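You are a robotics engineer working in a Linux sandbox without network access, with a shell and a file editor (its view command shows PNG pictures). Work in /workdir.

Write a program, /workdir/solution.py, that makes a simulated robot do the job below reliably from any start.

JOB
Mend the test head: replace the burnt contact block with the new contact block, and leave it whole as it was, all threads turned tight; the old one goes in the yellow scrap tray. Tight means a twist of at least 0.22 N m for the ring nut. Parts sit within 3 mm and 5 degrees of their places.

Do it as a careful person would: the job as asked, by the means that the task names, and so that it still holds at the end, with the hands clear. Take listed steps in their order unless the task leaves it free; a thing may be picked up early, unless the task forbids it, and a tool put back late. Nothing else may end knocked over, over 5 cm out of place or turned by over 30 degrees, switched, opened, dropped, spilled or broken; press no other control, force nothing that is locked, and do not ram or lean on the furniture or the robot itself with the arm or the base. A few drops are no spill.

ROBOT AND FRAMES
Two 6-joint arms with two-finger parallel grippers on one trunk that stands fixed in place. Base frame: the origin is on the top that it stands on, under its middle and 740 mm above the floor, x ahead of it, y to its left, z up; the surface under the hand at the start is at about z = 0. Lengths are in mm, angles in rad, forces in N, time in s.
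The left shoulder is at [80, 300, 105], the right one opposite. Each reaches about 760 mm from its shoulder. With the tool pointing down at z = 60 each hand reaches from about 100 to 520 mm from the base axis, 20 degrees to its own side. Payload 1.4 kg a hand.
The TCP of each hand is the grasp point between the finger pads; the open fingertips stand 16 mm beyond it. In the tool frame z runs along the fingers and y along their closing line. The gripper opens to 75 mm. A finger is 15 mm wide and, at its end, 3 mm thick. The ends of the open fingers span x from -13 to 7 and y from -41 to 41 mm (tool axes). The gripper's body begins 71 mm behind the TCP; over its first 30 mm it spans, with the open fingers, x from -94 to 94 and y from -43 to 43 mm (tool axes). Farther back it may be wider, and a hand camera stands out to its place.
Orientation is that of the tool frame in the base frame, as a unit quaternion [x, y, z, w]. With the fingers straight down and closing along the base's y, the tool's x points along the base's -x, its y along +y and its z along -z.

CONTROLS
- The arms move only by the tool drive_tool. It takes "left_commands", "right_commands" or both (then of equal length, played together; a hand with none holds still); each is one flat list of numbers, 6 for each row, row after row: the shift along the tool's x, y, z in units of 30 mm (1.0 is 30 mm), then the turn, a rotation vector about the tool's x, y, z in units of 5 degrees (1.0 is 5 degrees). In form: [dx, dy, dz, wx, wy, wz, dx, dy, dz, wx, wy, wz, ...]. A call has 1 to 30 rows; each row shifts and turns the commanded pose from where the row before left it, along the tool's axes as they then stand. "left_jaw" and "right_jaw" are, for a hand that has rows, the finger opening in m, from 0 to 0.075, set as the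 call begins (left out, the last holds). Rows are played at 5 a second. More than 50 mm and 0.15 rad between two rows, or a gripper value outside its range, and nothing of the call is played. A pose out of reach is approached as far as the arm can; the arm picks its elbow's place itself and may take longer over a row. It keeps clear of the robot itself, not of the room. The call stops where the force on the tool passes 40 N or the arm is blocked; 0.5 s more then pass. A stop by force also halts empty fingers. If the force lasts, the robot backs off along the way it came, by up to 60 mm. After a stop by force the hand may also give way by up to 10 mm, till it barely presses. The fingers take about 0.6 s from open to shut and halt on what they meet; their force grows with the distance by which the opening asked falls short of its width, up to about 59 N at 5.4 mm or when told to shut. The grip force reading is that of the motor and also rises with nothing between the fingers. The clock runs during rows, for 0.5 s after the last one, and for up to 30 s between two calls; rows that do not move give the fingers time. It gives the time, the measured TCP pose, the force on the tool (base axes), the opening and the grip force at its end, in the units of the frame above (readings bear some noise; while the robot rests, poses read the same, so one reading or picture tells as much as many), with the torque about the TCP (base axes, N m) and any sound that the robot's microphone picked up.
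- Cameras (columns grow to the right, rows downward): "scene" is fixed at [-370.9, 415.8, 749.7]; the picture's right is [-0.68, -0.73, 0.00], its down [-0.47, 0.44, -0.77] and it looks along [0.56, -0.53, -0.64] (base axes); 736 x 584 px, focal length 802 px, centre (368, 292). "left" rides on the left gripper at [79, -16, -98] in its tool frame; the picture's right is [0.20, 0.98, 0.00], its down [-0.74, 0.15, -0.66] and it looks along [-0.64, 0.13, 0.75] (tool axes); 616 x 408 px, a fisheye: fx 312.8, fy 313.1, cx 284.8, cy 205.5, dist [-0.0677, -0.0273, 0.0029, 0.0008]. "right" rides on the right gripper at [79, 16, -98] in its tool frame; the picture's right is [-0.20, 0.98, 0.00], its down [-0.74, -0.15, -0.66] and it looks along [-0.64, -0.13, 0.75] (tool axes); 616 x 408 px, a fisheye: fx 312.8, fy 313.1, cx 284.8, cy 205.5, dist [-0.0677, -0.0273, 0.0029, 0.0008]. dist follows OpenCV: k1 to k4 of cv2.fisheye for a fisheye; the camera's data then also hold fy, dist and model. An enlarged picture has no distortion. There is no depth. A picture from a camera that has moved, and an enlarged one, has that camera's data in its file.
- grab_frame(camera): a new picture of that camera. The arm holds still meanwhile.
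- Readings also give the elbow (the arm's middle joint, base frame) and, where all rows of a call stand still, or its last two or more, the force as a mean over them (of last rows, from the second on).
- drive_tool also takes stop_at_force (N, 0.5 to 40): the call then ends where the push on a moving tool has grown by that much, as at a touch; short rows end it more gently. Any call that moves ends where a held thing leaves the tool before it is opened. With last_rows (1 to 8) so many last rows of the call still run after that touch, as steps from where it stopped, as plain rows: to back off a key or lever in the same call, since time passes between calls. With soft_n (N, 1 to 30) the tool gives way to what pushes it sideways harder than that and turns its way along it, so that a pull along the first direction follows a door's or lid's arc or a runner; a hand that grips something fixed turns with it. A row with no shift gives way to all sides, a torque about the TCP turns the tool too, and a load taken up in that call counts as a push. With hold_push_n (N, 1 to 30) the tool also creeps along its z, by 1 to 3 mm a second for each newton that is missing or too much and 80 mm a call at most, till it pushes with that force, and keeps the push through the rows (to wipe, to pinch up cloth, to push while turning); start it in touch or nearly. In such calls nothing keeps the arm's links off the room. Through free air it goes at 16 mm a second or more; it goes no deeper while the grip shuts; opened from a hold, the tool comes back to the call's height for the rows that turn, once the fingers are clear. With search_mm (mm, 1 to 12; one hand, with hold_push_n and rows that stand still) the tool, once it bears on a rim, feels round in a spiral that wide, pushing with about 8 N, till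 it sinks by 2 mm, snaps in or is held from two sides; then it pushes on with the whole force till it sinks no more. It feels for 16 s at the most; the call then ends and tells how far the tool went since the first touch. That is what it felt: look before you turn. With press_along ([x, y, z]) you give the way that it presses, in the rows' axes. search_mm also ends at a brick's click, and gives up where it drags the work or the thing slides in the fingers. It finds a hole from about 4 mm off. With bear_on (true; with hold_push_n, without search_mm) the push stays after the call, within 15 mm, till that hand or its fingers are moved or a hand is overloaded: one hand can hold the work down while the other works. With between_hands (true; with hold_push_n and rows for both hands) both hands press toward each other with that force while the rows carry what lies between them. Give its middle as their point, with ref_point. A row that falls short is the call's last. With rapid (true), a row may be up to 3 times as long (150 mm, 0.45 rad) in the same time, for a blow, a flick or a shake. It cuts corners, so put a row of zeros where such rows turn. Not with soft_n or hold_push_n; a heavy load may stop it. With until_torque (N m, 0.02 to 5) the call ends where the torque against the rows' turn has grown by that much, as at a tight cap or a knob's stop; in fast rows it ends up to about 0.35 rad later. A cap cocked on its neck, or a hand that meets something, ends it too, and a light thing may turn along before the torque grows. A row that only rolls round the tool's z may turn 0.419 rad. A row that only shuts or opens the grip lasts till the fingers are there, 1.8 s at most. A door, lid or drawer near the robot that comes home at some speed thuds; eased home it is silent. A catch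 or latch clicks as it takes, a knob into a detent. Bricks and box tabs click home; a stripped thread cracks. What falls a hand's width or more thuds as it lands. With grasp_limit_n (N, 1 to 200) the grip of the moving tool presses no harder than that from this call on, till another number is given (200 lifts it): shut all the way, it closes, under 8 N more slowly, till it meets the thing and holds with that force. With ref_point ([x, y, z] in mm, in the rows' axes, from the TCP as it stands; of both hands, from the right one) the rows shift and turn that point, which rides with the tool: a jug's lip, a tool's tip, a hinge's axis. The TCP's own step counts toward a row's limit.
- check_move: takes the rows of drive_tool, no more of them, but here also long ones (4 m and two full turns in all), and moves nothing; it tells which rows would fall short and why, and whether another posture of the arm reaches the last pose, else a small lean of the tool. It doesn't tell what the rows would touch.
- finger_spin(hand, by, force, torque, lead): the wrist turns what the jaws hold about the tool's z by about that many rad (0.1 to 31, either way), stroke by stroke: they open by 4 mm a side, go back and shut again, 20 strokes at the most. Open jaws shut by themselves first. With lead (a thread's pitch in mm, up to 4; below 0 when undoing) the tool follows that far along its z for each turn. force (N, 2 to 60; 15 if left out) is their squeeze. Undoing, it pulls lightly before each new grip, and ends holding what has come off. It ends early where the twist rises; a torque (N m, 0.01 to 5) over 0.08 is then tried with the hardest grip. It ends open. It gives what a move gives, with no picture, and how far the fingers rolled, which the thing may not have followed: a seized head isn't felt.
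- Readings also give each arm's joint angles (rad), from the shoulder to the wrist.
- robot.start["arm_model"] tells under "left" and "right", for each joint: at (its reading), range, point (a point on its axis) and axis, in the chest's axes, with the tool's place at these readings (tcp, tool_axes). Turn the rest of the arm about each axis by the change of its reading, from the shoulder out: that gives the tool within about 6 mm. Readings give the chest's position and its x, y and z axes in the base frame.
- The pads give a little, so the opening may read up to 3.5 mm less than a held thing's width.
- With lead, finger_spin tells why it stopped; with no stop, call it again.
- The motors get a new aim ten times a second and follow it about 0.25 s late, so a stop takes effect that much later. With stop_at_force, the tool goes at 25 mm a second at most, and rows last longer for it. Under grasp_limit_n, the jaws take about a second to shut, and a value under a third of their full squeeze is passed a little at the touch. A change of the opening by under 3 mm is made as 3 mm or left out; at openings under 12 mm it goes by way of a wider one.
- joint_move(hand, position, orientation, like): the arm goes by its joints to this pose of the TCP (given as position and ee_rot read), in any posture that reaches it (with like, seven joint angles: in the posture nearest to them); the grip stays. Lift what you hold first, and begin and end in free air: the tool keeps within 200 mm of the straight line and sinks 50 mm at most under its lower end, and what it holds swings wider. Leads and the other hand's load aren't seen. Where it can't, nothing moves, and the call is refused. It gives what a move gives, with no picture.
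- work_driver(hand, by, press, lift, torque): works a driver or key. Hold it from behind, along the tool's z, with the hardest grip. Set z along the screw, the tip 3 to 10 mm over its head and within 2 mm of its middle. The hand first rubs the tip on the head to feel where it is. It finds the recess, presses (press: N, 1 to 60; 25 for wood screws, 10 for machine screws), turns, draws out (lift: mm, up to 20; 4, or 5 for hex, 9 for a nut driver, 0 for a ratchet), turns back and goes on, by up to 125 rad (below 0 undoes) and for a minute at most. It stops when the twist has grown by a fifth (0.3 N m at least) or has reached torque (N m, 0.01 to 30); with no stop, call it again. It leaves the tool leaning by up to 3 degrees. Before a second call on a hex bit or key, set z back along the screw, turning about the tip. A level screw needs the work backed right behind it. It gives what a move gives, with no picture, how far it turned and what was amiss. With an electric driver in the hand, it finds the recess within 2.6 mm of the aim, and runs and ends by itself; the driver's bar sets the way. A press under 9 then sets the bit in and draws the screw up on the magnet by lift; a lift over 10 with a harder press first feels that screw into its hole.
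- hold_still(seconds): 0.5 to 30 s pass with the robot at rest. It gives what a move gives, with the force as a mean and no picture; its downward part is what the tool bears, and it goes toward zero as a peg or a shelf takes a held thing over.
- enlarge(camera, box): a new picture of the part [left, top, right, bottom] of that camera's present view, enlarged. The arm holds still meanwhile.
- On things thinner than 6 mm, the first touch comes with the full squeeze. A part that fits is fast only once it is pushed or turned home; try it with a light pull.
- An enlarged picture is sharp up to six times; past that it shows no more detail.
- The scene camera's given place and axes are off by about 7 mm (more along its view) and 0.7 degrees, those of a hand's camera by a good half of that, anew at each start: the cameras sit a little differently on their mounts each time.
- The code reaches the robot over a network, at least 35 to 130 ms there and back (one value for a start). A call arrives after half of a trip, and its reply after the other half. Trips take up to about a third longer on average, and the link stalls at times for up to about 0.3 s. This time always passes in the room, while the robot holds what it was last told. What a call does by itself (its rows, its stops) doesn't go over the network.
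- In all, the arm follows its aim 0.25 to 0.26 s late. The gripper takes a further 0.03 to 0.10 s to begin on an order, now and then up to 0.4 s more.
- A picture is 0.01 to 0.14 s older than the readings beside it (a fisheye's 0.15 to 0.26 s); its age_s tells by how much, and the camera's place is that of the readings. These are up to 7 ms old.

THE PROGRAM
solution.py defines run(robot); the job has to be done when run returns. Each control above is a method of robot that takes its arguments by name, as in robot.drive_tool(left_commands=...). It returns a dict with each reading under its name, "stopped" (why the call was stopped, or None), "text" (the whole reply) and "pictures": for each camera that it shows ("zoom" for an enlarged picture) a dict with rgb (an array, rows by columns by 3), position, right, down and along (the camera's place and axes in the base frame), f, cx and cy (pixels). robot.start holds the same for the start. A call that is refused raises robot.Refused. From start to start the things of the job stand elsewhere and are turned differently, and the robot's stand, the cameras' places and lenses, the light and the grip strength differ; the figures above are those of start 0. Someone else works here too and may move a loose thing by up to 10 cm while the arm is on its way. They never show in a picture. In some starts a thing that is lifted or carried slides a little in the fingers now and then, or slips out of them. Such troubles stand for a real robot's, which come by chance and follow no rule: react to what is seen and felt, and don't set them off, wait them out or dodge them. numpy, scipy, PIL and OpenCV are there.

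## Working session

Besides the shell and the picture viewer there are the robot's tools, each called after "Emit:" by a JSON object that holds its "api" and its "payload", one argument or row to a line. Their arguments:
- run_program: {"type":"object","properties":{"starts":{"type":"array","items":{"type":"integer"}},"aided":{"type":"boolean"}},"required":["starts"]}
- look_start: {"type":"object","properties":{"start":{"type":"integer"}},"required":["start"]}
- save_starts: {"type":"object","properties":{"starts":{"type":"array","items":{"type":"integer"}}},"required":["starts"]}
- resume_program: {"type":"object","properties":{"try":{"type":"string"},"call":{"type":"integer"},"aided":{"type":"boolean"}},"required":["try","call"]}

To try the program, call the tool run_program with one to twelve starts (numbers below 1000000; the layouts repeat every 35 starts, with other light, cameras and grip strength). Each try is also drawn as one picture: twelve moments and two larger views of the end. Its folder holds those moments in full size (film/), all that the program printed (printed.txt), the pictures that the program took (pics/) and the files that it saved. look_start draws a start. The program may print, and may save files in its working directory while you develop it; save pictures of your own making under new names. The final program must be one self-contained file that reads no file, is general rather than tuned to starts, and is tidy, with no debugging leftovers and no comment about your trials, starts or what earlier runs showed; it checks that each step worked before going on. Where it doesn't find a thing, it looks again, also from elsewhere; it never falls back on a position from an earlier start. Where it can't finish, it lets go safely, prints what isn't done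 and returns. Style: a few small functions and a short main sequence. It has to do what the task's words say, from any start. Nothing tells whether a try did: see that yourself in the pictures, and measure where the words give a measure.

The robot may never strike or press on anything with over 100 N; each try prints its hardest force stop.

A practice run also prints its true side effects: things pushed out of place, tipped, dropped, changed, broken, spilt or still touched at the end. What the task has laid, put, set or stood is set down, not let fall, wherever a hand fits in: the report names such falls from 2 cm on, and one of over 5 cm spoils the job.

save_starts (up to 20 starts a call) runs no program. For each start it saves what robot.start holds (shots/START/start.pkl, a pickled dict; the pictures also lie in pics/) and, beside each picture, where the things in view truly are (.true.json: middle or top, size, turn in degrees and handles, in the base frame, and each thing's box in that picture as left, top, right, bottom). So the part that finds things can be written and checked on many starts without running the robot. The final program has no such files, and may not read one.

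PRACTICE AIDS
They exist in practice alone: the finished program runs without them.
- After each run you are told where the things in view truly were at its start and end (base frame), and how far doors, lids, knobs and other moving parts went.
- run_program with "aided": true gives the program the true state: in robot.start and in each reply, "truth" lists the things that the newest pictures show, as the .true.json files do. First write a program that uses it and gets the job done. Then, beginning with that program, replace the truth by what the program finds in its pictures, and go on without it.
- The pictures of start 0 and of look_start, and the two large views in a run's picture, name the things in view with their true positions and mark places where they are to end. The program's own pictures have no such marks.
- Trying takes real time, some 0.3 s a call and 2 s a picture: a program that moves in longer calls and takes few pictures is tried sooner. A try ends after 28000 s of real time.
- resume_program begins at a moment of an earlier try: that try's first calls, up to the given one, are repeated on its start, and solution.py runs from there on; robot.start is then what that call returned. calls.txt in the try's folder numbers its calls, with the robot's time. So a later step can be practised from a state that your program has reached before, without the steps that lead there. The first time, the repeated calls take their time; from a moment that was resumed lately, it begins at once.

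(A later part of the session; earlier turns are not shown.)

```bash
cd /workdir/dev; cat src/c_arm.py src/d_cell.py
```

```text
# ---------------------------------------------------------------- an arm

ROW_UNITS = np.r_[[30.0] * 3, [np.radians(5)] * 3]
WRIST = shift(-44, 0, -166.25)
WRIST_MOTOR = box((40, 72, 105), (-32, 0, 32), (-31, 35))      # it sticks out from the wrist, away from the base
FINGER_BOX, WORK_BOX = [165, 110, 405, 350], [150, 10, 430, 290]


def subdivided(path, stride, swing):
    """The path with poses put in, so that no step is longer than stride or turns by more than swing."""
    poses = [path[0]]
    for start, end in zip(path, path[1:]):
        step = step_between(start, end)
        count = int(max(norm(step[:3]) / stride, norm(step[3:]) / swing)) + 1
        poses += [stepped(start, step * (i + 1) / count) for i in range(count)]
    return poses


class Arm:
    """One arm with its camera. Its poses are the readings, set level by what the camera has seen."""

    def __init__(self, robot, side):
        self.robot, self.side = robot, side
        self.outward = 1 if side == 'left' else -1
        self.base = np.array([60.0, 300.0 * self.outward, 0.0])
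        self.gains = colour_gains(robot.start['pictures'][side])
        self.lean = np.zeros(2)             # by how much the readings are out of level, along and across the arm
        self.table = 0.0                    # the height at which this arm finds the table
        self.mount = np.eye(4)              # where the camera finds the fingers, against where they should be
        self.held, self.grip = None, None   # the thing in the hand and its pose in the tool frame
        self.held_widths = (0, OPEN)        # between these openings the thing is still there
        self.trail = []                     # poses by which the hand has come, the latest first
        self.resting = False
        self.read(robot.start)

    def read(self, reply):
        self.reading = (shift(*reply[self.side + '_position'])
                        @ turn(*Rotation.from_quat(reply[self.side + '_ee_rot']).as_rotvec()))
        self.width = reply[self.side + '_width']
        self.moment = np.array(reply[self.side + '_moment'])
        return reply

    @property
    def pose(self):
        return self.leaned(self.reading, -1)

    def azimuth(self, poses):
        return np.arctan2(poses[..., 1, 3] - self.base[1], poses[..., 0, 3] - self.base[0])

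    def leaned(self, poses, sign=1):
        """The readings that belong to these poses, or with sign -1 the other way round."""
        heading = turn(z=self.azimuth(poses))
        result = heading @ turn(*sign * self.lean) @ inv(heading) @ poses
        result[..., :3, 3] = poses[..., :3, 3]
        return result

    def level_on(self, seen):
        """Take the pose of something that is known to stand level as level, and return it anew."""
        relative = inv(self.pose) @ seen
        up = (turn(z=-self.azimuth(self.reading)) @ seen)[:3, 2]
        self.lean = self.lean + (-up[1], up[0])
        return self.pose @ relative

    def at(self, azimuth, radius, z, yaw=0.0, tilt_x=0.0, tilt_y=0.0):
        """The hand's pose in cylinder coordinates round the arm's base; yaw 0 has the camera on the inside."""
        return shift(*self.base) @ turn(z=azimuth) @ shift(radius, 0, z) @ turn(tilt_x, tilt_y) @ turn(z=yaw) @ DOWN

    def coordinates(self, pose):
        azimuth = self.azimuth(pose)
        local = turn(z=-azimuth) @ shift(*-self.base) @ pose @ DOWN
        tilt = np.array([-local[1, 2], local[0, 2]]) / np.sinc(tilt_of(local) / np.pi)
        return np.r_[azimuth, local[0, 3], local[2, 3], yaw_of(local), tilt]

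    def slack(self, poses):
        """How far the joints stay from their limits at these poses; below zero, a pose is out of reach."""
        upper, fore, crank = 264, 252.24, .2402
        wrist = shift(*-self.base) @ self.leaned(poses) @ WRIST
        wrist = turn(z=-np.arctan2(wrist[..., 1, 3], wrist[..., 0, 3])) @ wrist
        lean = np.arctan2(wrist[..., 0, 2], -wrist[..., 2, 2])
        out, up = wrist[..., 0, 3] - 20 - 74 * np.sin(lean), wrist[..., 2, 3] - 105 + 74 * np.cos(lean)
        span = np.hypot(out, up)
        elbow = np.arccos(np.clip((upper ** 2 + fore ** 2 - span ** 2) / (2 * upper * fore), -1, 1))
        forearm = np.arctan2(up, out) - np.arcsin(np.clip(upper * np.sin(elbow) / span, -1, 1))
        return np.minimum.reduce([crank - .035 + lean - forearm, elbow - crank - .09, (2.7 - elbow) / 3,
                                  (2.059 - abs(yaw_of(wrist @ DOWN))) / 2])

    def clearance(self, poses, balls):
        """How far these balls on the tool and the wrist's motor stay from both bases, the mast and its pole."""
        wrist = poses @ WRIST
        heading = turn(z=self.azimuth(wrist))
        motor = apply(heading, [(64, 0, 12)]) + wrist[..., None, :3, 3]
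        middles, radii = np.concatenate([apply(poses, balls[:, :3]), motor], -2), np.r_[balls[:, 3], 39]
        shoulder, upper_arm = (self.base + apply(heading, [point]) for point in ((21, 0, 111), (61, 0, 250)))
        other_base = self.base * (1, -1, 1)
        body = [(self.base, shoulder, 43), (shoulder, upper_arm, 3), (other_base, other_base + (0, 0, 300), 60),
                ((0, 0, 0), (0, 0, 36), 48), ((0, 0, 70), (-175, 0, 670), 17)]
        body += [(base + (0, -71, 37), base + (0, 71, 37), 40) for base in (self.base, other_base)]
        return np.min([to_line(middles, start, end) - radius - radii for start, end, radius in body], (0, -1))

    def awkwardness(self, poses, balls):
        """A cost for hand poses near the joints' limits or the robot's own body; inf for the impossible."""
        slack, clearance = self.slack(poses), self.clearance(poses, balls)
        costs = .12 / np.maximum(slack, .02) + np.interp(clearance, (-12, 4, 12, 30), (36, 14, 3, 0))
        return np.where((slack > 0) & (clearance > -12), costs, np.inf)

    def hull_points(self, poses, points):
        """These points of the tool frame and those of the wrist's motor, for the hand at each of the poses."""
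        wrist = poses @ WRIST
        motor = apply(turn(z=self.azimuth(wrist)), WRIST_MOTOR) + wrist[..., None, :3, 3]
        return np.concatenate([apply(poses, points), motor], -2)

    def rows(self, path):
        readings = self.leaned(np.array(path))
        return np.array([step_between(a, b) for a, b in zip(readings, readings[1:])]) / ROW_UNITS

    def can_follow(self, path):
        """Ask the robot whether it would get along the path."""
        picks = np.unique(np.linspace(0, len(path) - 1, 29).round().astype(int))
        rows = self.rows([self.pose, *np.array(path)[picks]])
        try:
            reply = self.robot.check_move(**{self.side + '_commands': rows.ravel().tolist()})
        except self.robot.Refused:
            return False
        return 'fall short' not in reply['text']

    def drive(self, rows, **options):
        """Play the rows and tell whether they were stopped."""
        self.resting = False
        for first in range(0, len(rows), 30):
            commands = {self.side + '_commands': np.ravel(rows[first:first + 30]).tolist()}
            stopped = self.read(self.robot.drive_tool(**commands, **options))['stopped']
            self.check_load()
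            if stopped:
                return True
        return False

    def check_load(self):
        if self.held and not self.held_widths[0] < self.width < self.held_widths[1]:
            lost, self.held = self.held, None
            pose = self.pose @ self.grip
            lost.pose = shift(z=self.table - lost.lowest(pose)) @ pose
            raise Trouble(f'the {lost.name} has left the fingers')

    def follow(self, path, stride=35, swing=.14, **options):
        return self.drive(self.rows(subdivided([self.pose, *path], stride, swing)), **options)

    def settle(self, pose, within=.7, tries=4):
        """The soft joints stop short of an aim, so what is left is commanded again. Return the distance left."""
        for _ in range(tries):
            error = step_between(self.pose, pose)
            if norm(error[:3]) < within and norm(error[3:]) < within / 100:
                break
            self.follow([pose], stride=12)
        return norm(step_between(self.pose, pose)[:3])

    def lower(self, depth, force):
        """Go straight down, at most by depth; tell whether something was met."""
        return self.follow([shift(z=-depth) @ self.pose], stop_at_force=force)

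    def lift(self, height):
        self.follow([shift(z=height) @ self.pose], stride=8)

    def jaws(self, width, **options):
        self.drive(np.zeros((2, 6)), **{self.side + '_jaw': min(width, OPEN) / 1000}, **options)

    def open_to(self, width):
        if not self.held and abs(self.width - width) > 3:
            self.jaws(width)

    def release(self):
        thing, self.held = self.held, None
        thing.pose = self.pose @ self.grip
        self.jaws(self.width + 16)

    def view_of(self, picture):
        view = View(picture, self.gains, self.pose @ inv(self.mount) @ inv(self.reading))
        view.screens = [corners for corners, _, _ in moved(fingers(self.width + 1), self.pose)]
        return view

    def look(self, zoom=None):
        self.read(self.robot.hold_still(seconds=.5))
        self.check_load()
        reply = self.robot.enlarge(camera=self.side, box=zoom) if zoom else self.robot.grab_frame(camera=self.side)
        return self.view_of(reply['pictures']['zoom' if zoom else self.side])

    def calibrate(self):
        """Find out how the camera sits on the hand, from the open fingers in its picture."""
        view = self.look(FINGER_BOX)
        view.screens = []
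        seen, match = fit(view, self.pose, fingers(self.width), (4, 4, 4, .004, .004, .004),
                          (50, 40, 30, 20, 12, 6, 4, 3))
        if match > .35:
            self.mount = self.mount @ inv(self.pose) @ seen
        return match > .35

    def find_grip(self, view):
        """Measure where the held thing sits in the hand, for it may slide there."""
        thing, twist = self.held, .1 if self.held.yaws > 1 else 1e-4
        seen, match = fit(view, self.pose, moved(thing.edges, self.grip), (4, 1, 4, .02, .08, twist))
        if match > .4:
            self.grip = inv(self.pose) @ seen @ self.grip
        view.screens += [corners for corners, _, _ in moved(thing.edges, self.pose @ self.grip)]
        return match > .4


# ---------------------------------------------------------------- the workplace

LOWEST_TRAVEL = 40              # whatever is carried stays this high, clear of all that lies flat on the table
HEAD_CLEAR = 76                 # a part's foot is clear of all that is on the head at this height
LEAFLET_DOUBT = 22              # how far the leaflet may stand from where it is seen
LAST_RESORT = 200               # what it costs to go nearer to it than that
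DETOURS = np.transpose(combinations(*[[0, -25, 25, -50, 50, -75, 75, -100, 100]] * 2))     # across and along the arm


class Cell:
    """Both arms and what is known of the table."""

    def __init__(self, robot):
        self.robot = robot
        self.arms = [Arm(robot, 'left'), Arm(robot, 'right')]
        self.scene_gains = colour_gains(robot.start['pictures']['scene'])
        self.head, self.dowels, self.tray = test_head(), dowels(), scrap_tray()
        self.hood, self.nut, self.plate = dust_hood(), ring_nut(), guide_plate()
        self.old_block = contact_block('burnt contact block', 'brown')
        self.new_block = contact_block('new contact block', 'green')
        self.stack = [self.old_block, self.plate, self.nut, self.hood]      # what is on the head, from below
        self.things = [self.head, self.dowels, self.tray, self.new_block, *self.stack]
        self.leaflet = None
        self.failed_grasps = []
        self.cells = np.stack(np.meshgrid(np.arange(-60, 501, 10), np.arange(-660, 661, 10), [0.0]), -1)[:, :, 0]
        self.bare = np.zeros(self.cells.shape[:2], np.float32)              # 1 where bare table has been seen

    @property
    def on_head(self):
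        return [self.dowels, *self.stack]

    @property
    def loose(self):
        """The things that lie about, as far as their places are known."""
        others = [self.head, *self.on_head, *(arm.held for arm in self.arms)]
        return [thing for thing in self.things if thing.pose is not None and thing not in others]

    def put_head(self, pose):
        self.head.pose = pose
        for part in self.on_head:
            part.pose = pose @ shift(z=part.seat)

    def note_table(self, view):
        near = norm(self.cells - view.eye, axis=-1) < 3 * view.eye[2]
        self.bare = np.maximum(self.bare, near * view.shows('table', self.cells).round())

    def scene_view(self):
        return View(self.robot.grab_frame(camera='scene')['pictures']['scene'], self.scene_gains)

    def nearest_arm(self, thing):
        return min(self.arms, key=lambda arm: norm(thing.pose[:2, 3] - arm.base[:2]) + 40 * arm.resting)

    def tops(self, points, margin, headroom=0.0, without=()):
        """The height of the things under the points (-inf for the table), each widened by margin."""
        height = np.full(points.shape[:-1], -np.inf)
        for thing in self.things:
            if thing.pose is not None and thing not in without:
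                length, width, radius = thing.footprint
                gap = to_rectangle(points, thing.middle, yaw_of(thing.pose), length, width) - radius
                over = (abs(gap + 2) - 2 if thing is self.tray else gap) < margin
                top = thing.top + headroom * (1 if thing in self.on_head else 2)
                height = np.where(over, np.maximum(height, top), height)
        return height

    def to_leaflet(self, points):
        """How far the points are from the leaflet's outline on the table, and how far behind its foot."""
        gap = to_rectangle(points, self.leaflet[:3, 3], yaw_of(self.leaflet), -LEAFLET_FOOT, LEAFLET_HALF_WIDTH)
        return gap, (points - self.leaflet[:3, 3]) @ self.leaflet[:3, 0] - LEAFLET_FOOT

    def ground(self, points, margin, headroom=0.0, without=()):
        """As tops, with the leaflet."""
        gap, depth = self.to_leaflet(points)
        slope = np.clip((depth + margin + LEAFLET_DOUBT) * LEAFLET_SLOPE, 0, LEAFLET_HEIGHT)
        leaflet = np.where(gap < margin + LEAFLET_DOUBT, slope, -np.inf)
        return np.maximum(leaflet, self.tops(points, margin, headroom, without))

    def route(self, arm, start, goal, load):
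        """The best way for the hand with its load, round things rather than over them; None if there is none."""
        first, last = arm.coordinates(start), arm.coordinates(goal)
        count = int(max(norm(goal[:2, 3] - start[:2, 3]), 200 * norm(last[3:] - first[3:])) / 25) + 4
        azimuth, radius, z, *turns = np.linspace(first, last, count).T[..., None]
        z[1:-1] = z.min()
        from_ends = np.minimum(np.arange(count), np.arange(count)[::-1])[:, None, None]

        def raised(detours, extra=0):
            """The poses at these detours, as high as they have to be, and whether the load hangs over something."""
            poses = arm.at(azimuth + detours[..., 0] / radius, radius + detours[..., 1], z, *turns)
            points = arm.hull_points(poses, load.points)
            ground = self.ground(points, np.minimum(4 + 5 * from_ends, 18) + extra, 9, [load.thing])
            floor = np.maximum(ground, arm.table + np.minimum(25 + 10 * from_ends, LOWEST_TRAVEL))
            over = np.isfinite(ground[..., :len(load.rim)]).any(-1)
            return shift(z=np.maximum((floor - points[..., 2]).max(-1), 0)) @ poses, over

        (poses, _), (roomy, over) = raised(DETOURS), raised(DETOURS, 20)
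        costs = arm.awkwardness(poses, load.balls) / 2 + poses[..., 2, 3] / 10 + roomy[..., 2, 3] / 25 + 2 * over
        if load.thing:      # what falls beside the base is hard to get back
            costs += np.maximum(210 - radius - DETOURS[:, 1], 0) / 8
        chain = cheapest_chain(poses[..., :2, 3], costs)
        if chain is None:
            return None
        detours = DETOURS[chain].astype(float)
        detours[1:-1] = (detours[:-2] + 2 * detours[1:-1] + detours[2:]) / 4
        path = raised(detours[:, None])[0][:, 0]
        apart = abs(np.subtract.outer(np.arange(count), np.arange(count)))
        path[:, 2, 3] = (path[:, 2, 3] - 18 * np.maximum(apart - 1, 0)).max(1)
        return [*path, path[-1], goal] if arm.slack(path[1:]).min() > 0 else None

    def find_route(self, arm, *legs):
        """A way that the arm can follow, or None. Each leg is a goal and the load that is taken there."""
        path = [arm.pose]
        for goal, load in legs:
            route = self.route(arm, path[-1], goal, load)
            if not route or not arm.can_follow(path + route):
                return None
            path += route
        return path[1:]

    def go(self, arm, goals, costs):
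        """Go to the cheapest of the goals that can be reached, and return its number.

        Where none can, the hand backs out along the way it came and tries from there.
        """
        load = Load(arm, arm.width, arm.held, arm.grip)
        while np.isfinite(costs).any():
            for number in cheapest(costs, 20):
                path = self.find_route(arm, (goals[number], load))
                if path:
                    arm.trail = path[-5::-3][:3]
                    if arm.follow(path, stride=20 if arm.held else 35):
                        raise Trouble(f'the {arm.side} arm was stopped on its way')
                    return number
            if not arm.trail:
                break
            arm.follow(self.route(arm, arm.pose, shift(z=load.overhang) @ arm.trail.pop(0), load) or [arm.pose])
        raise Trouble(f'no way was found for the {arm.side} arm')

    def rest(self, arm):
        if not arm.resting:
            azimuth, radius = combinations([.6, .9, .3, 1.2], [235, 200, 270])
            goals = arm.at(azimuth * arm.outward, radius, 135)
            self.go(arm, goals, self.costs(arm, goals, OPEN) + np.arange(len(goals)))
            arm.resting = True

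    def make_room_for(self, arm):
        self.rest(self.arms[arm is self.arms[0]])

    def travel(self, arm, goals, costs):
        self.make_room_for(arm)
        return self.go(arm, goals, costs)

    def costs(self, arm, poses, width, rise=0.0, without=()):
        """How awkward these hand poses are, from which the hand also has to rise; inf for the impossible."""
        balls = hand_balls(width, arm.outward)
        costs = np.maximum(arm.awkwardness(poses, balls), arm.awkwardness(shift(z=rise) @ poses, balls))
        possible = np.isfinite(costs)
        points = arm.hull_points(poses[possible], hand_points(width))
        touching, close = ((self.tops(points, margin, without=[arm.held, *without]) > points[..., 2] - 2).any(-1)
                           for margin in (3, 14))
        gap, depth = self.to_leaflet(points)
        room = np.maximum(gap, np.maximum(points[..., 2], 0) / LEAFLET_SLOPE - depth).min(-1) - LEAFLET_DOUBT
        costs[possible] += (np.where(touching | (room < -30), np.inf, 2.0 * (close | (room < 14)))
                            + (room < 3) * (LAST_RESORT - 3 * room))
        return costs


class Load:
    """The room that a hand takes up, with the thing that it may hold, as points and as balls in the tool frame."""

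    def __init__(self, arm, width, thing=None, grip=None):
        self.thing, self.rim, self.balls = thing, np.zeros((0, 3)), hand_balls(width, arm.outward)
        if thing:
            radius = norm(thing.footprint)
            self.rim = apply(grip, np.r_[disc(radius, 0)[::6], disc(radius, thing.height)[::12]])
            self.balls = np.r_[self.balls, [(*self.rim.mean(0), radius)]]
        self.points = np.r_[self.rim, hand_points(width)]
        self.overhang = self.points[:, 2].max() - hand_points(width)[:, 2].max()


def cheapest(costs, count):
    return [number for number in np.argsort(costs)[:count] if np.isfinite(costs[number])]


def cheapest_chain(places, costs):
    """One place of each row, from the first of the first row to the first of the last, in short steps."""
    total, choices = np.where(np.arange(costs.shape[1]), np.inf, 0), []
    for before, after, cost in zip(places, places[1:], costs[1:]):
        strides = norm(after[:, None] - before, axis=-1)
        options = total + np.where(strides < 42, (strides / 25) ** 2, np.inf)
        choices.append(options.argmin(1))
        total = options.min(1) + cost
    chain = [0]
    for choice in reversed(choices):
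        chain.insert(0, choice[chain[0]])
    return chain if np.isfinite(total[0]) else None
```

```bash
cd /workdir/dev; cat src/e_find.py; cat t39.py
```

```text
# ---------------------------------------------------------------- finding things

def sightings(cell, view, thing, table=0.0):
    """Rough places of the thing by its colour, on the table or on the head, the nearest to its last one first."""
    places = []
    for pixel, area in patches(view, thing.colour):
        if has_size(view, area, view.point_at(pixel, 20) + thing.body) and not is_printed(view, pixel, cell.leaflet):
            for foot in [thing.seat] if thing in cell.stack else [0, cell.head.height, 60]:
                place = view.point_at(pixel, table + foot + thing.bulk) - (0, 0, thing.bulk)
                on_head = cell.head.pose is not None and norm(place[:2] - cell.head.pose[:2, 3]) < 75
                within_reach = min(norm(place - arm.base) for arm in cell.arms) < 520 and place[0] > -80
                if within_reach and (on_head or not foot or thing in cell.stack):
                    places.append(place)
    last = (200, 0, 0) if thing.pose is None else thing.pose[:3, 3]
    return sorted(places, key=lambda place: norm(place - last))


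def unlikeliness(cell, arm, thing, poses):
    """A penalty for poses that are far from the last one, hang in the air or lie in the table."""
    middles, lowest = apply(poses, [(0, 0, thing.bulk)])[:, 0], thing.lowest(poses)
    others = [other for other in cell.things if other is not cell.head]
    floor = np.maximum(cell.tops(middles, -10, without=others), arm.table)
    support = np.maximum(cell.tops(middles, max(thing.footprint), without=[thing]), floor)
    gap = np.maximum(lowest - support, floor - lowest)
    return np.clip((gap - 8) / 50, 0, .3) + norm(poses[:, :3, 3] - thing.pose[:3, 3], axis=1) / 1200


def poses_near_last(view, thing):
    """The thing's last pose, moved onto the ray of each patch of its colour that is seen close to it."""
    sight, poses = apply(thing.pose, [(0, 0, thing.bulk)])[0] - view.eye, []
    for pixel, area in patches(view, thing.colour):
        offset = view.ray(pixel) * norm(sight) - sight
        if norm(offset) < 35 and has_size(view, area, apply(thing.pose, thing.body)):
            poses.append(shift(*offset) @ thing.pose)
    return poses


def poses_at(view, thing, places, attitudes):
    """The thing in each attitude at each rough place, raised along the line of sight till it rests there."""
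    attitudes = attitudes.reshape(-1, 4, 4) @ shift(z=-thing.bulk)
    centres = np.reshape(places, (-1, 1, 3)) + (0, 0, thing.bulk)
    rise = np.maximum(-thing.lowest(attitudes) - thing.bulk, 0)[:, None]
    centres = centres + (view.eye - centres) * rise / (view.eye - centres)[..., 2:]
    return list((shift(*np.moveaxis(centres, -1, 0)) @ attitudes).reshape(-1, 4, 4))


def best_fit(view, thing, starts, penalty):
    """Fit the thing from each of these poses; return the best pose and its match."""
    for tilt, reaches in ((.06, (20, 10, 6, 4)), (.15, (12, 8, 6, 4, 3, 3))):
        spread = (15, 15, 10, tilt, tilt, .3 if thing.yaws > 1 else 1e-4)
        poses, matches = map(np.array, zip(*(fit(view, start, thing.edges, spread, reaches) for start in starts)))
        matches -= penalty(poses)
        starts = poses[cheapest(-matches, 5)]
    return starts[0], matches.max()


def likely_attitudes(thing):
    """How a thing may lie: as before, upright, fallen or leaning. With each, the match that makes it needless."""
    yield attitude(thing.pose), 1
    yield turn(z=yaw_of(thing.pose) + circle(thing.yaws)), .85
    if thing.falls:
        yield np.array([turn(z=circle(max(thing.yaws, 18))) @ fall for fall in thing.falls]), .85
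        way, tilt, yaw = combinations(circle(8), (.5, 1.1, 1.6, 2.1, 2.6), circle(min(thing.yaws, 8)))
        yield turn(z=way) @ turn(x=tilt) @ turn(z=yaw), .75


def recognise(cell, arm, view, thing, places, kinds, least_match):
    """Try so many kinds of attitudes at the rough places and note how the thing lies; tell whether it matched."""
    pose, match = None, 0.0
    for kind, (attitudes, enough) in enumerate(islice(likely_attitudes(thing), kinds)):
        starts = poses_at(view, thing, places, attitudes) + (poses_near_last(view, thing) if kind == 0 else [])
        if starts and match < enough:
            other, other_match = best_fit(view, thing, starts, partial(unlikeliness, cell, arm, thing))
            if other_match > match + .05:
                pose, match = other, other_match
    if match > least_match:
        thing.pose = pose
    return match > least_match


def note_surroundings(cell, arm, view):
    """Note the bare table in the picture, and the new place of any loose thing that has been moved."""
    cell.note_table(view)
    for thing in cell.loose:
        for place in sightings(cell, view, thing, arm.table)[:1]:
            if 35 < norm(place[:2] - thing.middle[:2]) < 130:
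                recognise(cell, arm, view, thing, [place], 2, .65)


def sits(cell, view, part, least_match):
    """Whether the picture shows the part on its seat."""
    seat = cell.head.pose @ shift(z=part.seat)
    edges = [edge for edge in part.edges if edge[1] != 'hole']
    seen, match = fit(view, seat, edges, (3, 3, 6, .05, .05, 1e-4 if part.width else .05))
    error = step_between(seat, seen)
    return match > least_match and norm(error[:2]) < 4 and -4 < error[2] < 2 and norm(error[3:]) < .08


def spot(cell, arm, thing):
    """Look for a loose thing with the hand's camera and note how it lies; tell whether it was seen."""
    view = arm.look()
    if arm.held:
        arm.find_grip(view)
    near_head = norm(thing.middle - cell.head.middle) < 130
    if near_head and measure_head(cell, arm, view, rough=True) and thing.seat and sits(cell, view, thing, .5):
        thing.pose = cell.head.pose @ shift(z=thing.seat)
        return True
    note_surroundings(cell, arm, view)
    view.screens += [apply(other.pose, other.body) for other in (cell.hood, cell.nut)
                     if other is not thing and other is not arm.held
                     and norm(other.middle - view.eye) + 25 < norm(thing.middle - view.eye)]
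    return recognise(cell, arm, view, thing, sightings(cell, view, thing, arm.table)[:4], 4, .5)


def look_at(cell, arm, place):
    """Take the hand to where its camera has a good view of that place."""
    yaw, back, up = combinations(circle(18), (0, 35, 70), (0, -25, 25))
    goals = shift(*place) @ shift(z=95 + up) @ turn(z=arm.azimuth(shift(*place)) + yaw) @ DOWN @ shift(back)
    cell.travel(arm, goals, cell.costs(arm, goals, arm.width) + abs(wrap(yaw)) + back / 25 + abs(up) / 15)


def search_places(cell, thing):
    """Where to look for a thing: where it was, where the scene camera sees its colour, then all over the table."""
    if thing.pose is not None:
        yield thing.pose[:3, 3].copy()
    for arm in cell.arms:
        with suppress(Trouble):
            if not arm.held:
                cell.rest(arm)
    yield from sightings(cell, cell.scene_view(), thing)[:3]
    last = next((known.pose[:3, 3].copy() for known in (thing, cell.head) if known.pose is not None), np.zeros(3))
    sweep = [arm.at(azimuth * arm.outward, radius, 0)[:3, 3] for arm in cell.arms
             for azimuth, radius in ((-1.6, 230), (-1, 330), (-.7, 200), (-.2, 280), (.5, 230), (1.2, 200), (1.8, 200))]
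    yield from sorted(sweep, key=lambda place: norm(place - last))


def seek(cell, thing):
    """Find the thing with a hand's camera: from where that is, if it is over the thing, else from other places."""
    find = spot_hood_on_head if thing in cell.stack else partial(spot, thing=thing)
    for arm in cell.arms:
        arm.open_to(max(arm.width, HALF_OPEN))
        if thing.pose is not None and norm(thing.middle[:2] - arm.pose[:2, 3]) < 50 and find(cell, arm):
            return
    for place in search_places(cell, thing):
        thing.pose = shift(*place) @ (np.eye(4) if thing.pose is None else attitude(thing.pose))
        arm = cell.nearest_arm(thing)
        with suppress(Trouble):
            look_at(cell, arm, place)
            if find(cell, arm):
                return
    raise Unfinished(f'the {thing.name} was not found')


def measure_head(cell, arm, view, rough):
    """Fit the head in the picture and note its pose; tell whether it matched."""
    covers = [part.body * (1.1, 1.1, 1) + (0, 0, part.seat) for part in cell.on_head]
    screens, pose = view.screens, cell.head.pose
    spread = (20, 20, 15, .08, .08, .08) if rough else (4, 4, 4, .02, .02, .03)
    for reaches in ((45, 35, 25), (20, 12, 6, 4, 3)) if rough else ((20, 12, 6, 4, 3),):
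        view.screens = screens + [apply(pose, cover) for cover in covers]
        pose, match = fit(view, pose, cell.head.edges, spread, reaches)
    view.screens = screens
    if match > .65:
        cell.put_head(arm.level_on(pose))
        view.move(cell.head.pose @ inv(pose))
        arm.table = cell.head.pose[2, 3]
    return match > .65


def see_head(cell, arm, rough=False):
    """Measure the head and what the hand holds: finely in an enlarged picture, roughly in a whole one."""
    for whole in (rough, True):
        view = arm.look(None if whole else WORK_BOX)
        if arm.held and not arm.find_grip(view):
            raise Trouble(f'the {arm.held.name} is not where it should be in the hand')
        if measure_head(cell, arm, view, whole):
            if whole:
                note_surroundings(cell, arm, view)
            return view
    raise Trouble('the head was not recognised')


def spot_hood_on_head(cell, arm):
    view = arm.look()
    cell.note_table(view)
    for place in sightings(cell, view, cell.hood, arm.table)[:3]:
        cell.put_head(shift(*place) @ shift(z=-cell.hood.seat))
        if measure_head(cell, arm, view, rough=True):
            return True
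    return False


def back_away(cell, arm):
    """Get a hand clear of the leaflet, beside which or before which it may stand."""
    depth, across = (inv(cell.leaflet) @ arm.pose)[:2, 3]
    beside = depth > LEAFLET_FOOT + 20 and abs(across) < LEAFLET_HALF_WIDTH + 140
    aside, back = np.sign(across) * 80 * beside * cell.leaflet[:3, 1], -70 * cell.leaflet[:3, 0]
    arm.follow([shift(*aside) @ arm.pose, shift(*aside + back) @ arm.pose], **{arm.side + '_jaw': OPEN / 1000})


def survey(cell):
    """Get the hands away from the leaflet, set up their cameras, and find the things of the job."""
    pictures = cell.robot.start['pictures']
    views = [View(pictures['scene'], cell.scene_gains)] + [arm.view_of(pictures[arm.side]) for arm in cell.arms]
    cell.leaflet = find_leaflet(views)
    for place in sightings(cell, views[0], cell.hood)[:1]:
        cell.put_head(shift(*place) @ shift(z=-cell.hood.seat))
    for arm in cell.arms:
        back_away(cell, arm)
    for arm in cell.arms:
        cell.rest(arm)
        if not arm.calibrate():
            raise Unfinished(f'the {arm.side} camera does not show the fingers')
        views.append(arm.look())
    views.append(cell.scene_view())
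    cell.leaflet = find_leaflet(views)
    for view in views:
        cell.note_table(view)
        for thing in (cell.tray, cell.new_block):
            for place in sightings(cell, view, thing)[:thing.pose is None]:
                thing.pose = shift(*place)
    seek(cell, cell.hood)
from t25 import *
def test4(run,cp,cases,name,side):
    PICS,FITS=load(run);ims=[]
    for i,before in cases:
        cell,_=pickle.load(open(f'../runs/{run}/cp{cp}.pkl','rb'));refresh(cell);t=getattr(cell,name);a=cell.arms[side]
        if t in cell.stack: cell.stack.remove(t)
        t.pose=max([f for f in FITS if f['id']==before and f['edges'][0][1:]==t.edges[0][1:]],key=lambda f:f['match'])['pose']
        v=view(PICS[i]);a.look=lambda:v;a.reading=v.pose@shift(0,0,120);a.lean=np.zeros(2)
        cam=shift(79,-16*a.outward,-98)@turn(*Rotation.from_matrix(np.array([[.2*a.outward,.98,0],[-.74,.15*a.outward,-.66],[-.64,.13*a.outward,.75]]).T).as_rotvec())
        v.screens=[c for c,_,_ in moved(fingers(t.opening+1),v.pose@inv(cam))]
        t0=time.time();p0=t.pose;r=spot(cell,a,t);m=fit(v,t.pose,t.edges,[1e-3]*6,(3,))[1]
        print(run,i,r,p0[:3,3],t.pose[:3,3],f'tilt {np.degrees(tilt_of(t.pose)):.0f} low {t.lowest(t.pose):.0f} m{m:.2f} {time.time()-t0:.1f}s')
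test4('043_start77',1,[(11,10),(14,13),(17,16),(13,10)],'hood',0)
```

```bash
cd /workdir/dev; cat src/f_steps.py
```

```text
# ---------------------------------------------------------------- taking and setting down

GRIP_FORCE = 40
RELAY = 25                      # what it costs to set a part down and take it anew


def grasps(part, pose):
    """The hand poses (in the part's frame) that can grip the part when it lies at that pose, and a cost for each.

    Besides square on, a block can be taken askew and off its middle, to get it out of a tight spot.
    """
    yaws, skews, offsets = (circle(24), 0, 0) if part.width else (circle(4), np.linspace(-5, 6, 12) * .26, (0, -8, 8))
    yaw, pitch, skew, offset = combinations(yaws, wrap(circle(48)), skews, offsets)
    hands = turn(z=skew) @ attitude(pose) @ turn(z=yaw) @ DOWN @ turn(y=pitch) @ shift(z=-9)
    hands[:, :3, 3] += apply(pose, [(0, 0, part.waist)]) + offset[:, None] * np.cross(hands[:, :3, 1], (0, 0, 1))
    heights = apply(hands, hand_points(part.opening))[..., 2] - part.lowest(pose)
    lift = np.maximum(2.5 - heights[:, :FINGERTIPS].min(1), 0)
    usable = ((heights.min(1) + lift > 2.4) & (lift < 8) & (abs(hands[:, 2, 1]) < .35)
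              & (abs(pitch) <= part.present_hold.most_pitch))
    return (inv(pose) @ shift(z=lift) @ hands)[usable], (15 * abs(skew) + abs(offset))[usable]


def is_square(part, hands):
    """Whether the fingers close square on the sides of the part."""
    closing_line = abs(hands[..., :2, 1])
    return (norm(closing_line, axis=-1) if part.width else closing_line.max(-1)) > .985


def stances(part, pose, hands):
    """For each grasp, the most upright pose in which the part can be put on a floor without the hand touching it.

    With a grasp that is not square, the part has to stay as it lay at that pose.
    """
    leans = np.array(sorted(wrap(circle(72)), key=abs))
    closing_line = hands[:, None, :3, 1] * (1, 1, 0)
    poses = turn(*np.moveaxis(closing_line * leans[:, None], -1, 0))
    poses[~is_square(part, hands)] = attitude(pose)
    poses = shift(z=-part.lowest(poses)) @ poses
    heights = apply(poses @ hands[:, None], hand_points(part.opening))[..., 2]
    heights[..., :FINGERTIPS] += 6
    return poses[np.arange(len(hands)), (heights.min(-1) > 1.5).argmax(1)]


def slant_costs(part, pose, hands):
    """A cost for each grasp: how far from upright it leaves the part, and how slanted the hand is."""
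    return 40 * tilt_of(stances(part, pose, hands)) + 12 * tilt_of(pose @ hands @ DOWN)


def is_at_head(cell, pose):
    return norm(pose[..., :2, 3] - cell.head.pose[:2, 3], axis=-1) < 20


def rise_from(cell, pose):
    """How far a part has to rise from this pose before it can travel."""
    return np.maximum(is_at_head(cell, pose) * (HEAD_CLEAR + cell.head.pose[2, 3] - pose[..., 2, 3]), 25)


def hand_costs(cell, arm, part, poses, hands):
    """The costs of the hand poses (in the part's frame) for the part at these poses."""
    from_head = norm(apply(poses, [(0, 0, part.waist)])[..., :2] - cell.head.pose[:2, 3], axis=-1).max()
    under = [cell.head] * bool(from_head < 55) + cell.on_head * bool(from_head < 20)
    return cell.costs(arm, poses @ hands, part.opening, rise_from(cell, poses), [part, *under])


def delivery_costs(cell, arm, part, goals, hands):
    """As hand_costs, for the places where a part ends up; these take a square, upright grasp and more room."""
    proper = (tilt_of(goals @ hands @ DOWN) < .12) & is_square(part, hands)
    return 2 * hand_costs(cell, arm, part, goals, hands) + np.where(proper, 0, np.inf)


def grasp_options(cell, arm, part, goals):
    """The arm's ways to take the part, as (cost, arm, grasp, goal); with no goal, the part has to be set down."""
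    hands, oddness = grasps(part, part.pose)
    slants = tilt_of(part.pose @ hands @ DOWN)
    taking = hand_costs(cell, arm, part, part.pose, hands) + oddness + 1.5 * arm.resting
    if part in cell.stack:
        taking[(slants > .12) | (oddness > 0)] = np.inf
    possible, relayed = np.isfinite(taking), taking + RELAY
    relayed[possible] += slant_costs(part, part.pose, hands[possible])
    options = []
    if goals is not None:
        relayed += norm(goals[0, :2, 3] - arm.base[:2]) / 60
        for number in cheapest(np.where(oddness, np.inf, taking + 12 * slants), 30):
            costs = taking[number] + delivery_costs(cell, arm, part, goals, hands[number])
            options += [(costs[n], arm, hands[number], goals[n]) for n in cheapest(costs, 2)]
    return options + [(relayed[n], arm, hands[n], None) for n in cheapest(relayed, 200)]


def choose_grasp(cell, part, goals):
    """The arm and the grasp that best get the part to one of the goals or, failing that, off its place."""
    options = [option for arm in cell.arms for option in grasp_options(cell, arm, part, goals)]
    for _ in range(min(len(options), 40)):
        misses = np.reshape(cell.failed_grasps, (-1, 1, 4, 4)) - [part.pose @ option[2] for option in options]
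        repeats = (norm(misses * (50, 50, 50, 1), axis=(-2, -1)) < 30).sum(0)
        _, arm, hand, goal = options.pop(np.argmin([option[0] for option in options] + 6 * repeats))
        cell.failed_grasps.append(part.pose @ hand)
        cell.make_room_for(arm)
        arm.open_to(part.opening)
        legs = [(part.pose @ hand, Load(arm, part.opening))]
        if goal is not None:
            legs.append((goal @ hand, Load(arm, part.opening, part, inv(hand))))
        if cell.find_route(arm, *legs):
            return arm, hand
    raise Trouble(f'no hand can take the {part.name}')


def reach_for(cell, part, goals):
    """Bring a hand over the part and measure it from there; return the arm and the grasp."""
    for _ in range(4):
        arm, hand = choose_grasp(cell, part, goals)
        expected = part.pose
        cell.travel(arm, shift(z=[35, 28, 22]) @ expected @ hand, np.zeros(3))
        if part in cell.stack:
            see_head(cell, arm, rough=True)
        elif not spot(cell, arm, part):
            raise Trouble(f'the {part.name} is no longer there')
        change = step_between(expected, part.pose)
        if norm(change[:3]) < 30 and norm(change[3:]) < .25 and arm.can_follow(shift(z=[22, 0]) @ part.pose @ hand):
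            return arm, hand
    raise Trouble(f'the hand does not get at the {part.name}')


def close_on(arm, part, least, most):
    arm.jaws(0, grasp_limit_n=GRIP_FORCE)
    if not least - 4 < arm.width < most + 2.5:
        arm.jaws(part.opening)
        raise Trouble(f'the fingers did not close on the {part.name}')


def take(cell, part, goals=None):
    """Get the part into the hand that can best bring it to one of the goals, and return that arm."""
    arm, hand = reach_for(cell, part, goals)
    width, goal = part.width or np.ptp(part.body @ hand[:3, 1]), part.pose @ hand
    if is_at_head(cell, part.pose) and not part.width:      # the boss under a block is wider than the block
        goal = shift(z=3) @ goal
    least = width if is_square(part, hand) else part.height
    arm.open_to(min(width + 20, part.opening))
    arm.settle(shift(z=22) @ goal, within=1.5, tries=2)
    met = arm.follow([goal], stop_at_force=8) and arm.pose[2, 3] - goal[2, 3] > 4
    if met or arm.settle(goal, within=1, tries=2) > 6:
        arm.lift(25)
        raise Trouble(f'the fingers did not get down beside the {part.name}')
    close_on(arm, part, least, width)
    grip = inv(arm.pose) @ part.pose
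    grip[1, 3] -= apply(grip, [(0, 0, part.waist)])[0, 1]
    if part in cell.stack:
        if part is cell.nut:
            unscrew(cell, arm)
        cell.stack.remove(part)
    arm.held, arm.held_widths, arm.grip = part, (least - 7, arm.width + 6), grip
    cell.failed_grasps.clear()
    arm.lift(rise_from(cell, arm.pose @ arm.grip))
    return arm


def parking_places(cell, arm, part, count):
    """Places on bare table for the part, away from everything else, and a cost for each."""
    def doubt(reach):
        kernel = cv2.getStructuringElement(cv2.MORPH_ELLIPSE, (int(reach / 5) | 1,) * 2).astype(np.float32)
        return 1 - cv2.filter2D(cell.bare, -1, kernel / kernel.sum(), borderType=cv2.BORDER_CONSTANT)[::2, ::2].ravel()

    radius, places = max(part.footprint) + 22, cell.cells[::2, ::2].reshape(-1, 3)
    to_base = norm(places - arm.base, axis=1)
    costs = 60 * doubt(radius) + 20 * doubt(radius + 25) + (5 if part.upright else 30) * doubt(130)
    costs += norm(places - cell.head.pose[:3, 3], axis=1) / 90 + abs(to_base - 270) / 80
    costs += np.maximum(200 - norm(places, axis=1), 0) / 20 + np.where((to_base < 170) | (to_base > 440), np.inf, 0)
    rooms = [(radius, np.inf), (radius + 28, 1.5), (radius + 45, .7)] + [(radius + 80, 3)] * (not part.upright)
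    for room, cost in rooms:
        costs[np.isfinite(cell.ground(places, room, without=[part]))] += cost
    best = cheapest(costs, count)
    return shift(*places[best, :2].T, arm.table), costs[best]


def set_down(cell, arm, poses, costs):
    """Carry the held part to the cheapest of the poses and let go of it once it stands."""
    part, hand = arm.held, inv(arm.grip)
    number = cell.travel(arm, shift(z=30) @ poses @ hand, costs + hand_costs(cell, arm, part, poses, hand))
    grip_is_known = arm.find_grip(arm.look())
    goal = poses[number] @ inv(arm.grip)
    arm.settle(shift(z=22) @ goal, within=3, tries=2)
    if not arm.lower(45, force=5):
        raise Trouble(f'nothing was felt under the {part.name}')
    if grip_is_known and arm.pose[2, 3] - goal[2, 3] > 14:
        cell.bare[norm(cell.cells - poses[number][:3, 3], axis=-1) < 50] = 0
        raise Trouble(f'something is in the way of the {part.name}')
    arm.release()
    arm.lift(25)


def onward_costs(cell, part, poses, goals):
    """What it will cost to take the part from each of these poses, to stand it up or to bring it to a goal."""
    hands, oddness = grasps(part, poses[0])
    hands = hands[oddness == 0]
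    slants = slant_costs(part, poses[0], hands)
    best, costs = cheapest(slants, 4), []
    for arm in cell.arms:
        rest = slants[best] - slants.min()
        if goals is not None and tilt_of(poses[0]) < .1:
            rest = delivery_costs(cell, arm, part, goals[:, None], hands[best]).min(0)
        costs.append(hand_costs(cell, arm, part, poses[:, None], hands[best]) + rest)
    remoteness = 0 if goals is None else norm(poses[:, :2, 3] - goals[0, :2, 3], axis=1) / 20
    return np.minimum(np.min(costs, (0, 2)), RELAY + remoteness)


def park(cell, arm, goals=None):
    """Set the held part down on the table, as upright as can be and so that it can be taken on from there."""
    part = arm.held
    stance = stances(part, part.pose, inv(arm.grip)[None])[0]
    fussy = not part.width or tilt_of(stance) > 1
    places, costs = parking_places(cell, arm, part, 250 if fussy else 40)
    poses, costs = (places[:, None] @ turn(z=circle(12)) @ stance).reshape(-1, 4, 4), np.repeat(costs, 12)
    if fussy:
        costs += onward_costs(cell, part, poses, goals)
    set_down(cell, arm, poses, costs)


def in_tray(cell):
    """Poses in the middle of the tray for the burnt block, the same side up as it lies."""
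    if cell.tray.pose is None:
        seek(cell, cell.tray)
    lying = attitude(cell.old_block.pose)
    return cell.tray.pose @ shift(z=4 - cell.old_block.lowest(lying)) @ turn(z=circle(12)) @ lying


def is_scrapped(cell):
    return (abs(apply(inv(cell.tray.pose), [cell.old_block.middle])[0]) < (52, 40, 30)).all()


def lay_in_tray(cell, arm):
    """Carry the held block to the tray, making sure of its place on the way, and set it down."""
    for _ in range(3):
        expected, hand = cell.tray.pose, inv(arm.grip)
        cell.travel(arm, shift(z=50) @ in_tray(cell) @ hand, hand_costs(cell, arm, arm.held, in_tray(cell), hand))
        if not spot(cell, arm, cell.tray):
            seek(cell, cell.tray)
        elif norm(cell.tray.middle - apply(expected, [(0, 0, 11)])) < 25:
            set_down(cell, arm, in_tray(cell), np.zeros(12))
            arm.lift(20)
            return
    raise Trouble('the tray was not reached')


# ---------------------------------------------------------------- the ring nut

RUN_DOWN_TORQUE, TIGHT_TORQUE = .15, .37
MOST_TURNS = 8 * 2 * np.pi


def wrench_pose(cell, yaw):
    return cell.head.pose @ shift(z=cell.nut.seat + cell.nut.waist + 13) @ turn(z=yaw) @ DOWN


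def yaw_on_head(cell, arm, near):
    return near + wrap(yaw_of(inv(cell.head.pose) @ arm.pose @ DOWN) - near)


def stroke_range(cell, arm):
    """The least and the greatest yaw to which the hand can turn round the nut."""
    now = yaw_on_head(cell, arm, 0)
    limits = []
    for way in (-1, 1):
        yaws = now + way * np.arange(0, 4, .15)
        costs = cell.costs(arm, wrench_pose(cell, yaws), OPEN, HEAD_CLEAR - cell.nut.seat, cell.on_head)
        count = max(np.argmin(np.r_[costs < LAST_RESORT / 2, False]), 1)
        while count > 1 and not arm.can_follow(wrench_pose(cell, yaws[:count] + way * .1)):
            count -= 1
        limits.append(yaws[count - 1])
    if limits[1] - limits[0] < .6:
        raise Trouble('the hand has no room to turn the nut')
    return limits


def roll(arm, angle, pace=.3, **options):
    """Turn the nut, counterclockwise from above if the angle is positive, and go along with its thread."""
    count = int(abs(angle) / pace) + 1
    row = np.array([0, 0, -angle / (2 * np.pi) * THREAD_PITCH, 0, 0, -angle]) / count / ROW_UNITS
    return arm.drive(np.tile(row, (count, 1)), **options)


def take_nut_anew(cell, arm, yaw, middle):
    """Let go of the nut and take it at that yaw, or nearer the middle one if need be; return the yaw."""
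    arm.open_to(OPEN)
    for yaw in np.linspace(yaw, middle, 5)[:3]:
        roll(arm, yaw - yaw_on_head(cell, arm, middle), pace=.4)
        if arm.settle(wrench_pose(cell, yaw), within=1.5, tries=3) < 4.5:
            break
    close_on(arm, cell.nut, cell.nut.width, cell.nut.width)
    return yaw


def unscrew(cell, arm):
    """Turn the nut back stroke by stroke until a light pull lifts it."""
    first, last = stroke_range(cell, arm)
    middle, turned = (first + last) / 2, 0
    while turned < MOST_TURNS:
        angle = last - yaw_on_head(cell, arm, middle)
        roll(arm, angle)
        turned += angle
        height = arm.pose[2, 3]
        arm.lift(12)
        if arm.pose[2, 3] - height > 4 and abs(arm.width - cell.nut.width) < 4:
            return
        first = take_nut_anew(cell, arm, first, middle)
    raise Trouble('the ring nut does not come off')


def tighten(arm, idle):
    """Turn on in small steps until the twist is well above the idle one; tell whether it got there."""
    for _ in range(18):
        arm.drive(np.r_[[(0, 0, 0, 0, 0, .04)], np.zeros((2, 6))] / ROW_UNITS)
        if arm.moment[2] - idle > TIGHT_TORQUE:
            return True
    return False


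def screw_on(cell, arm):
    """Run the nut down its thread stroke by stroke, then turn it tight."""
    last, first = stroke_range(cell, arm)
    middle, turned, idle = (first + last) / 2, 0, [0.0]
    if tilt_of(arm.pose @ DOWN) > .07:
        first = take_nut_anew(cell, arm, first, middle)
    while turned < MOST_TURNS:
        angle = last - yaw_on_head(cell, arm, middle)
        if roll(arm, angle, pace=.2, hold_push_n=4, until_torque=RUN_DOWN_TORQUE):
            take_nut_anew(cell, arm, min(middle + .4, first), middle)
            if tighten(arm, np.median(idle)):
                return
        else:
            idle.append(arm.moment[2])
            arm.jaws(OPEN)
            arm.lift(10)        # the push has left the arm's aim deeper than the hand
        turned += max(-angle, 1)
        first = take_nut_anew(cell, arm, first, middle)
    raise Trouble('the ring nut does not get tight')


# ---------------------------------------------------------------- putting parts on the head

def on_seat(cell, part):
    return cell.head.pose @ shift(z=part.seat) @ turn(z=circle(24 if part is cell.nut else 1))


def foot_height(cell, arm):
    return (inv(cell.head.pose) @ arm.pose @ arm.grip)[2, 3]


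def come_down(arm, start, aim, depth):
    """Go up from start and in one even move down to that depth below the aim.

    The way is always the same, so that the soft joints lag alike each time and the lag drops out.
    """
    place = arm.coordinates(aim)
    for run_up in (22, 17, 12):
        aside = arm.at(*place + (-6 / place[1], -4, run_up, .04, .02, 0))
        if arm.slack(aside) > .01:
            break
    clear = shift(z=max(aim[2, 3] + 7 - start[2, 3], 0)) @ start
    descent = subdivided(shift(z=[.64 * run_up, -depth]) @ aim, 4, .14)
    arm.drive(arm.rows([*subdivided([start, clear, aside], 35, .14), aside, *descent]))


def thread_on(cell, arm, yaw):
    """Get the held part past the top of what stands on the head.

    After each touch the aim is corrected; it also goes round in a widening spiral, and the push grows.
    """
    rim, pressed = max(other.seat + other.height for other in cell.on_head), 0
    see_head(cell, arm, rough=True)
    for touch in range(-1, 16):
        depth = 6.5 + .3 * touch if touch >= 0 else -5
        aside = .36 * np.sqrt(max(touch - 1, 0)) * np.array([np.cos(2.4 * touch), np.sin(2.4 * touch)])
        aim = cell.head.pose @ shift(*aside, rim) @ turn(z=yaw) @ inv(arm.grip)
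        if arm.slack(shift(z=5) @ aim) < 0:
            break
        come_down(arm, shift(z=-pressed) @ arm.pose, aim, depth)
        see_head(cell, arm)
        if foot_height(cell, arm) < rim - 3.5:
            return
        pressed = (foot_height(cell, arm) - rim + depth) * (depth > 0)
    arm.lift(15)
    raise Trouble(f'the {arm.held.name} does not go on')


def fit_on(cell, arm):
    """Bring the held part down onto its seat, and see that it sits."""
    part, hand = arm.held, inv(arm.grip)
    seats = on_seat(cell, part)
    costs = hand_costs(cell, arm, part, seats, hand)
    above = shift(z=HEAD_CLEAR - part.seat + np.array([[8], [0]])) @ seats @ hand
    number = cell.travel(arm, above.reshape(-1, 4, 4), np.r_[costs, costs + 1]) % len(seats)
    thread_on(cell, arm, circle(len(seats))[number])
    seated = part.seat + (8 if part is cell.nut else 3)
    for force in (6, 10, 15):
        if foot_height(cell, arm) > seated:
            arm.lower(foot_height(cell, arm) - part.seat + 12, force)
    if foot_height(cell, arm) > seated:
        arm.lift(rise_from(cell, arm.pose @ arm.grip))
        raise Trouble(f'the {part.name} sticks on its way down')
    cell.stack.append(part)
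    arm.held = None
    if part is cell.nut:
        screw_on(cell, arm)
    arm.jaws(arm.width + 16)
    arm.lift(35)
    check_seat(cell, arm, part)


def check_seat(cell, arm, part):
    if not sits(cell, see_head(cell, arm), part, .35):
        if part is not cell.nut:
            cell.stack.remove(part)
        raise Trouble(f'the {part.name} does not sit as it should')


# ---------------------------------------------------------------- the job

def let_go(cell):
    """Leave whatever the hands hold in a safe place."""
    for arm in cell.arms:
        if arm.held:
            park(cell, arm)
        elif not arm.resting:
            arm.jaws(arm.width + 16)


def fetch(cell, part, goals):
    """Take the part and return the arm; or, if that grip won't get it to a goal, lay it ready and return None."""
    arm = take(cell, part, goals)
    if delivery_costs(cell, arm, part, goals, inv(arm.grip)).min() < RELAY + 5:
        return arm
    park(cell, arm, goals)
    return None


def set_aside(cell, part):
    park(cell, take(cell, part))
    return part.upright


def scrap(cell, block):
    goals = in_tray(cell)
    if is_scrapped(cell):
        return True
    arm = fetch(cell, block, goals)
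    if arm:
        lay_in_tray(cell, arm)
    return arm and spot(cell, arm, block) and is_scrapped(cell)


def put_on(cell, part):
    arm = fetch(cell, part, on_seat(cell, part))
    if arm:
        fit_on(cell, arm)
    return part in cell.stack


def make_way(cell, part):
    """Set aside the parts that lie so near to this one that they may keep the hand from it."""
    def is_near(other):
        return norm(other.middle[:2] - part.middle[:2]) < 75

    for other in cell.loose:
        if other not in (part, cell.tray, cell.old_block) and is_near(other):
            seek(cell, other)
            if is_near(other):
                set_aside(cell, other)


def persist(cell, step, part):
    """Do the step with the part. After any trouble, set the part down, look for it and begin again."""
    for attempt in range(14):
        try:
            if attempt:
                let_go(cell)
            if attempt % 4 == 3:
                make_way(cell, part)
            if part not in cell.stack:
                seek(cell, part)
            if step(cell, part):
                return
        except Trouble as trouble:
            print(f'Trying again: {trouble}.')
    raise Unfinished(f'the {part.name} could not be brought to its place')


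def steps(cell):
    plan = ([('take off', set_aside, part) for part in (cell.hood, cell.nut, cell.plate)]
            + [('scrap', scrap, cell.old_block)]
            + [('put on', put_on, part) for part in (cell.new_block, cell.plate, cell.nut, cell.hood)])
    named = [(f'{verb} the {part.name}', partial(persist, cell, step, part)) for verb, step, part in plan]
    return [('find the parts', partial(survey, cell)), *named]


def run(robot):
    cell = Cell(robot)
    to_do = steps(cell)
    try:
        while to_do:
            to_do[0][1]()
            to_do.pop(0)
        print('The test head is mended.')
    except (Trouble, Unfinished, robot.Refused) as reason:
        print(f'Stopped: {reason}. Not done: {", ".join(name for name, _ in to_do)}.')
    for _ in range(3):
        try:
            let_go(cell)
            for arm in cell.arms:
                cell.rest(arm)
            return
        except (Trouble, robot.Refused) as reason:
            print(f'The hands are not clear yet: {reason}.')
```

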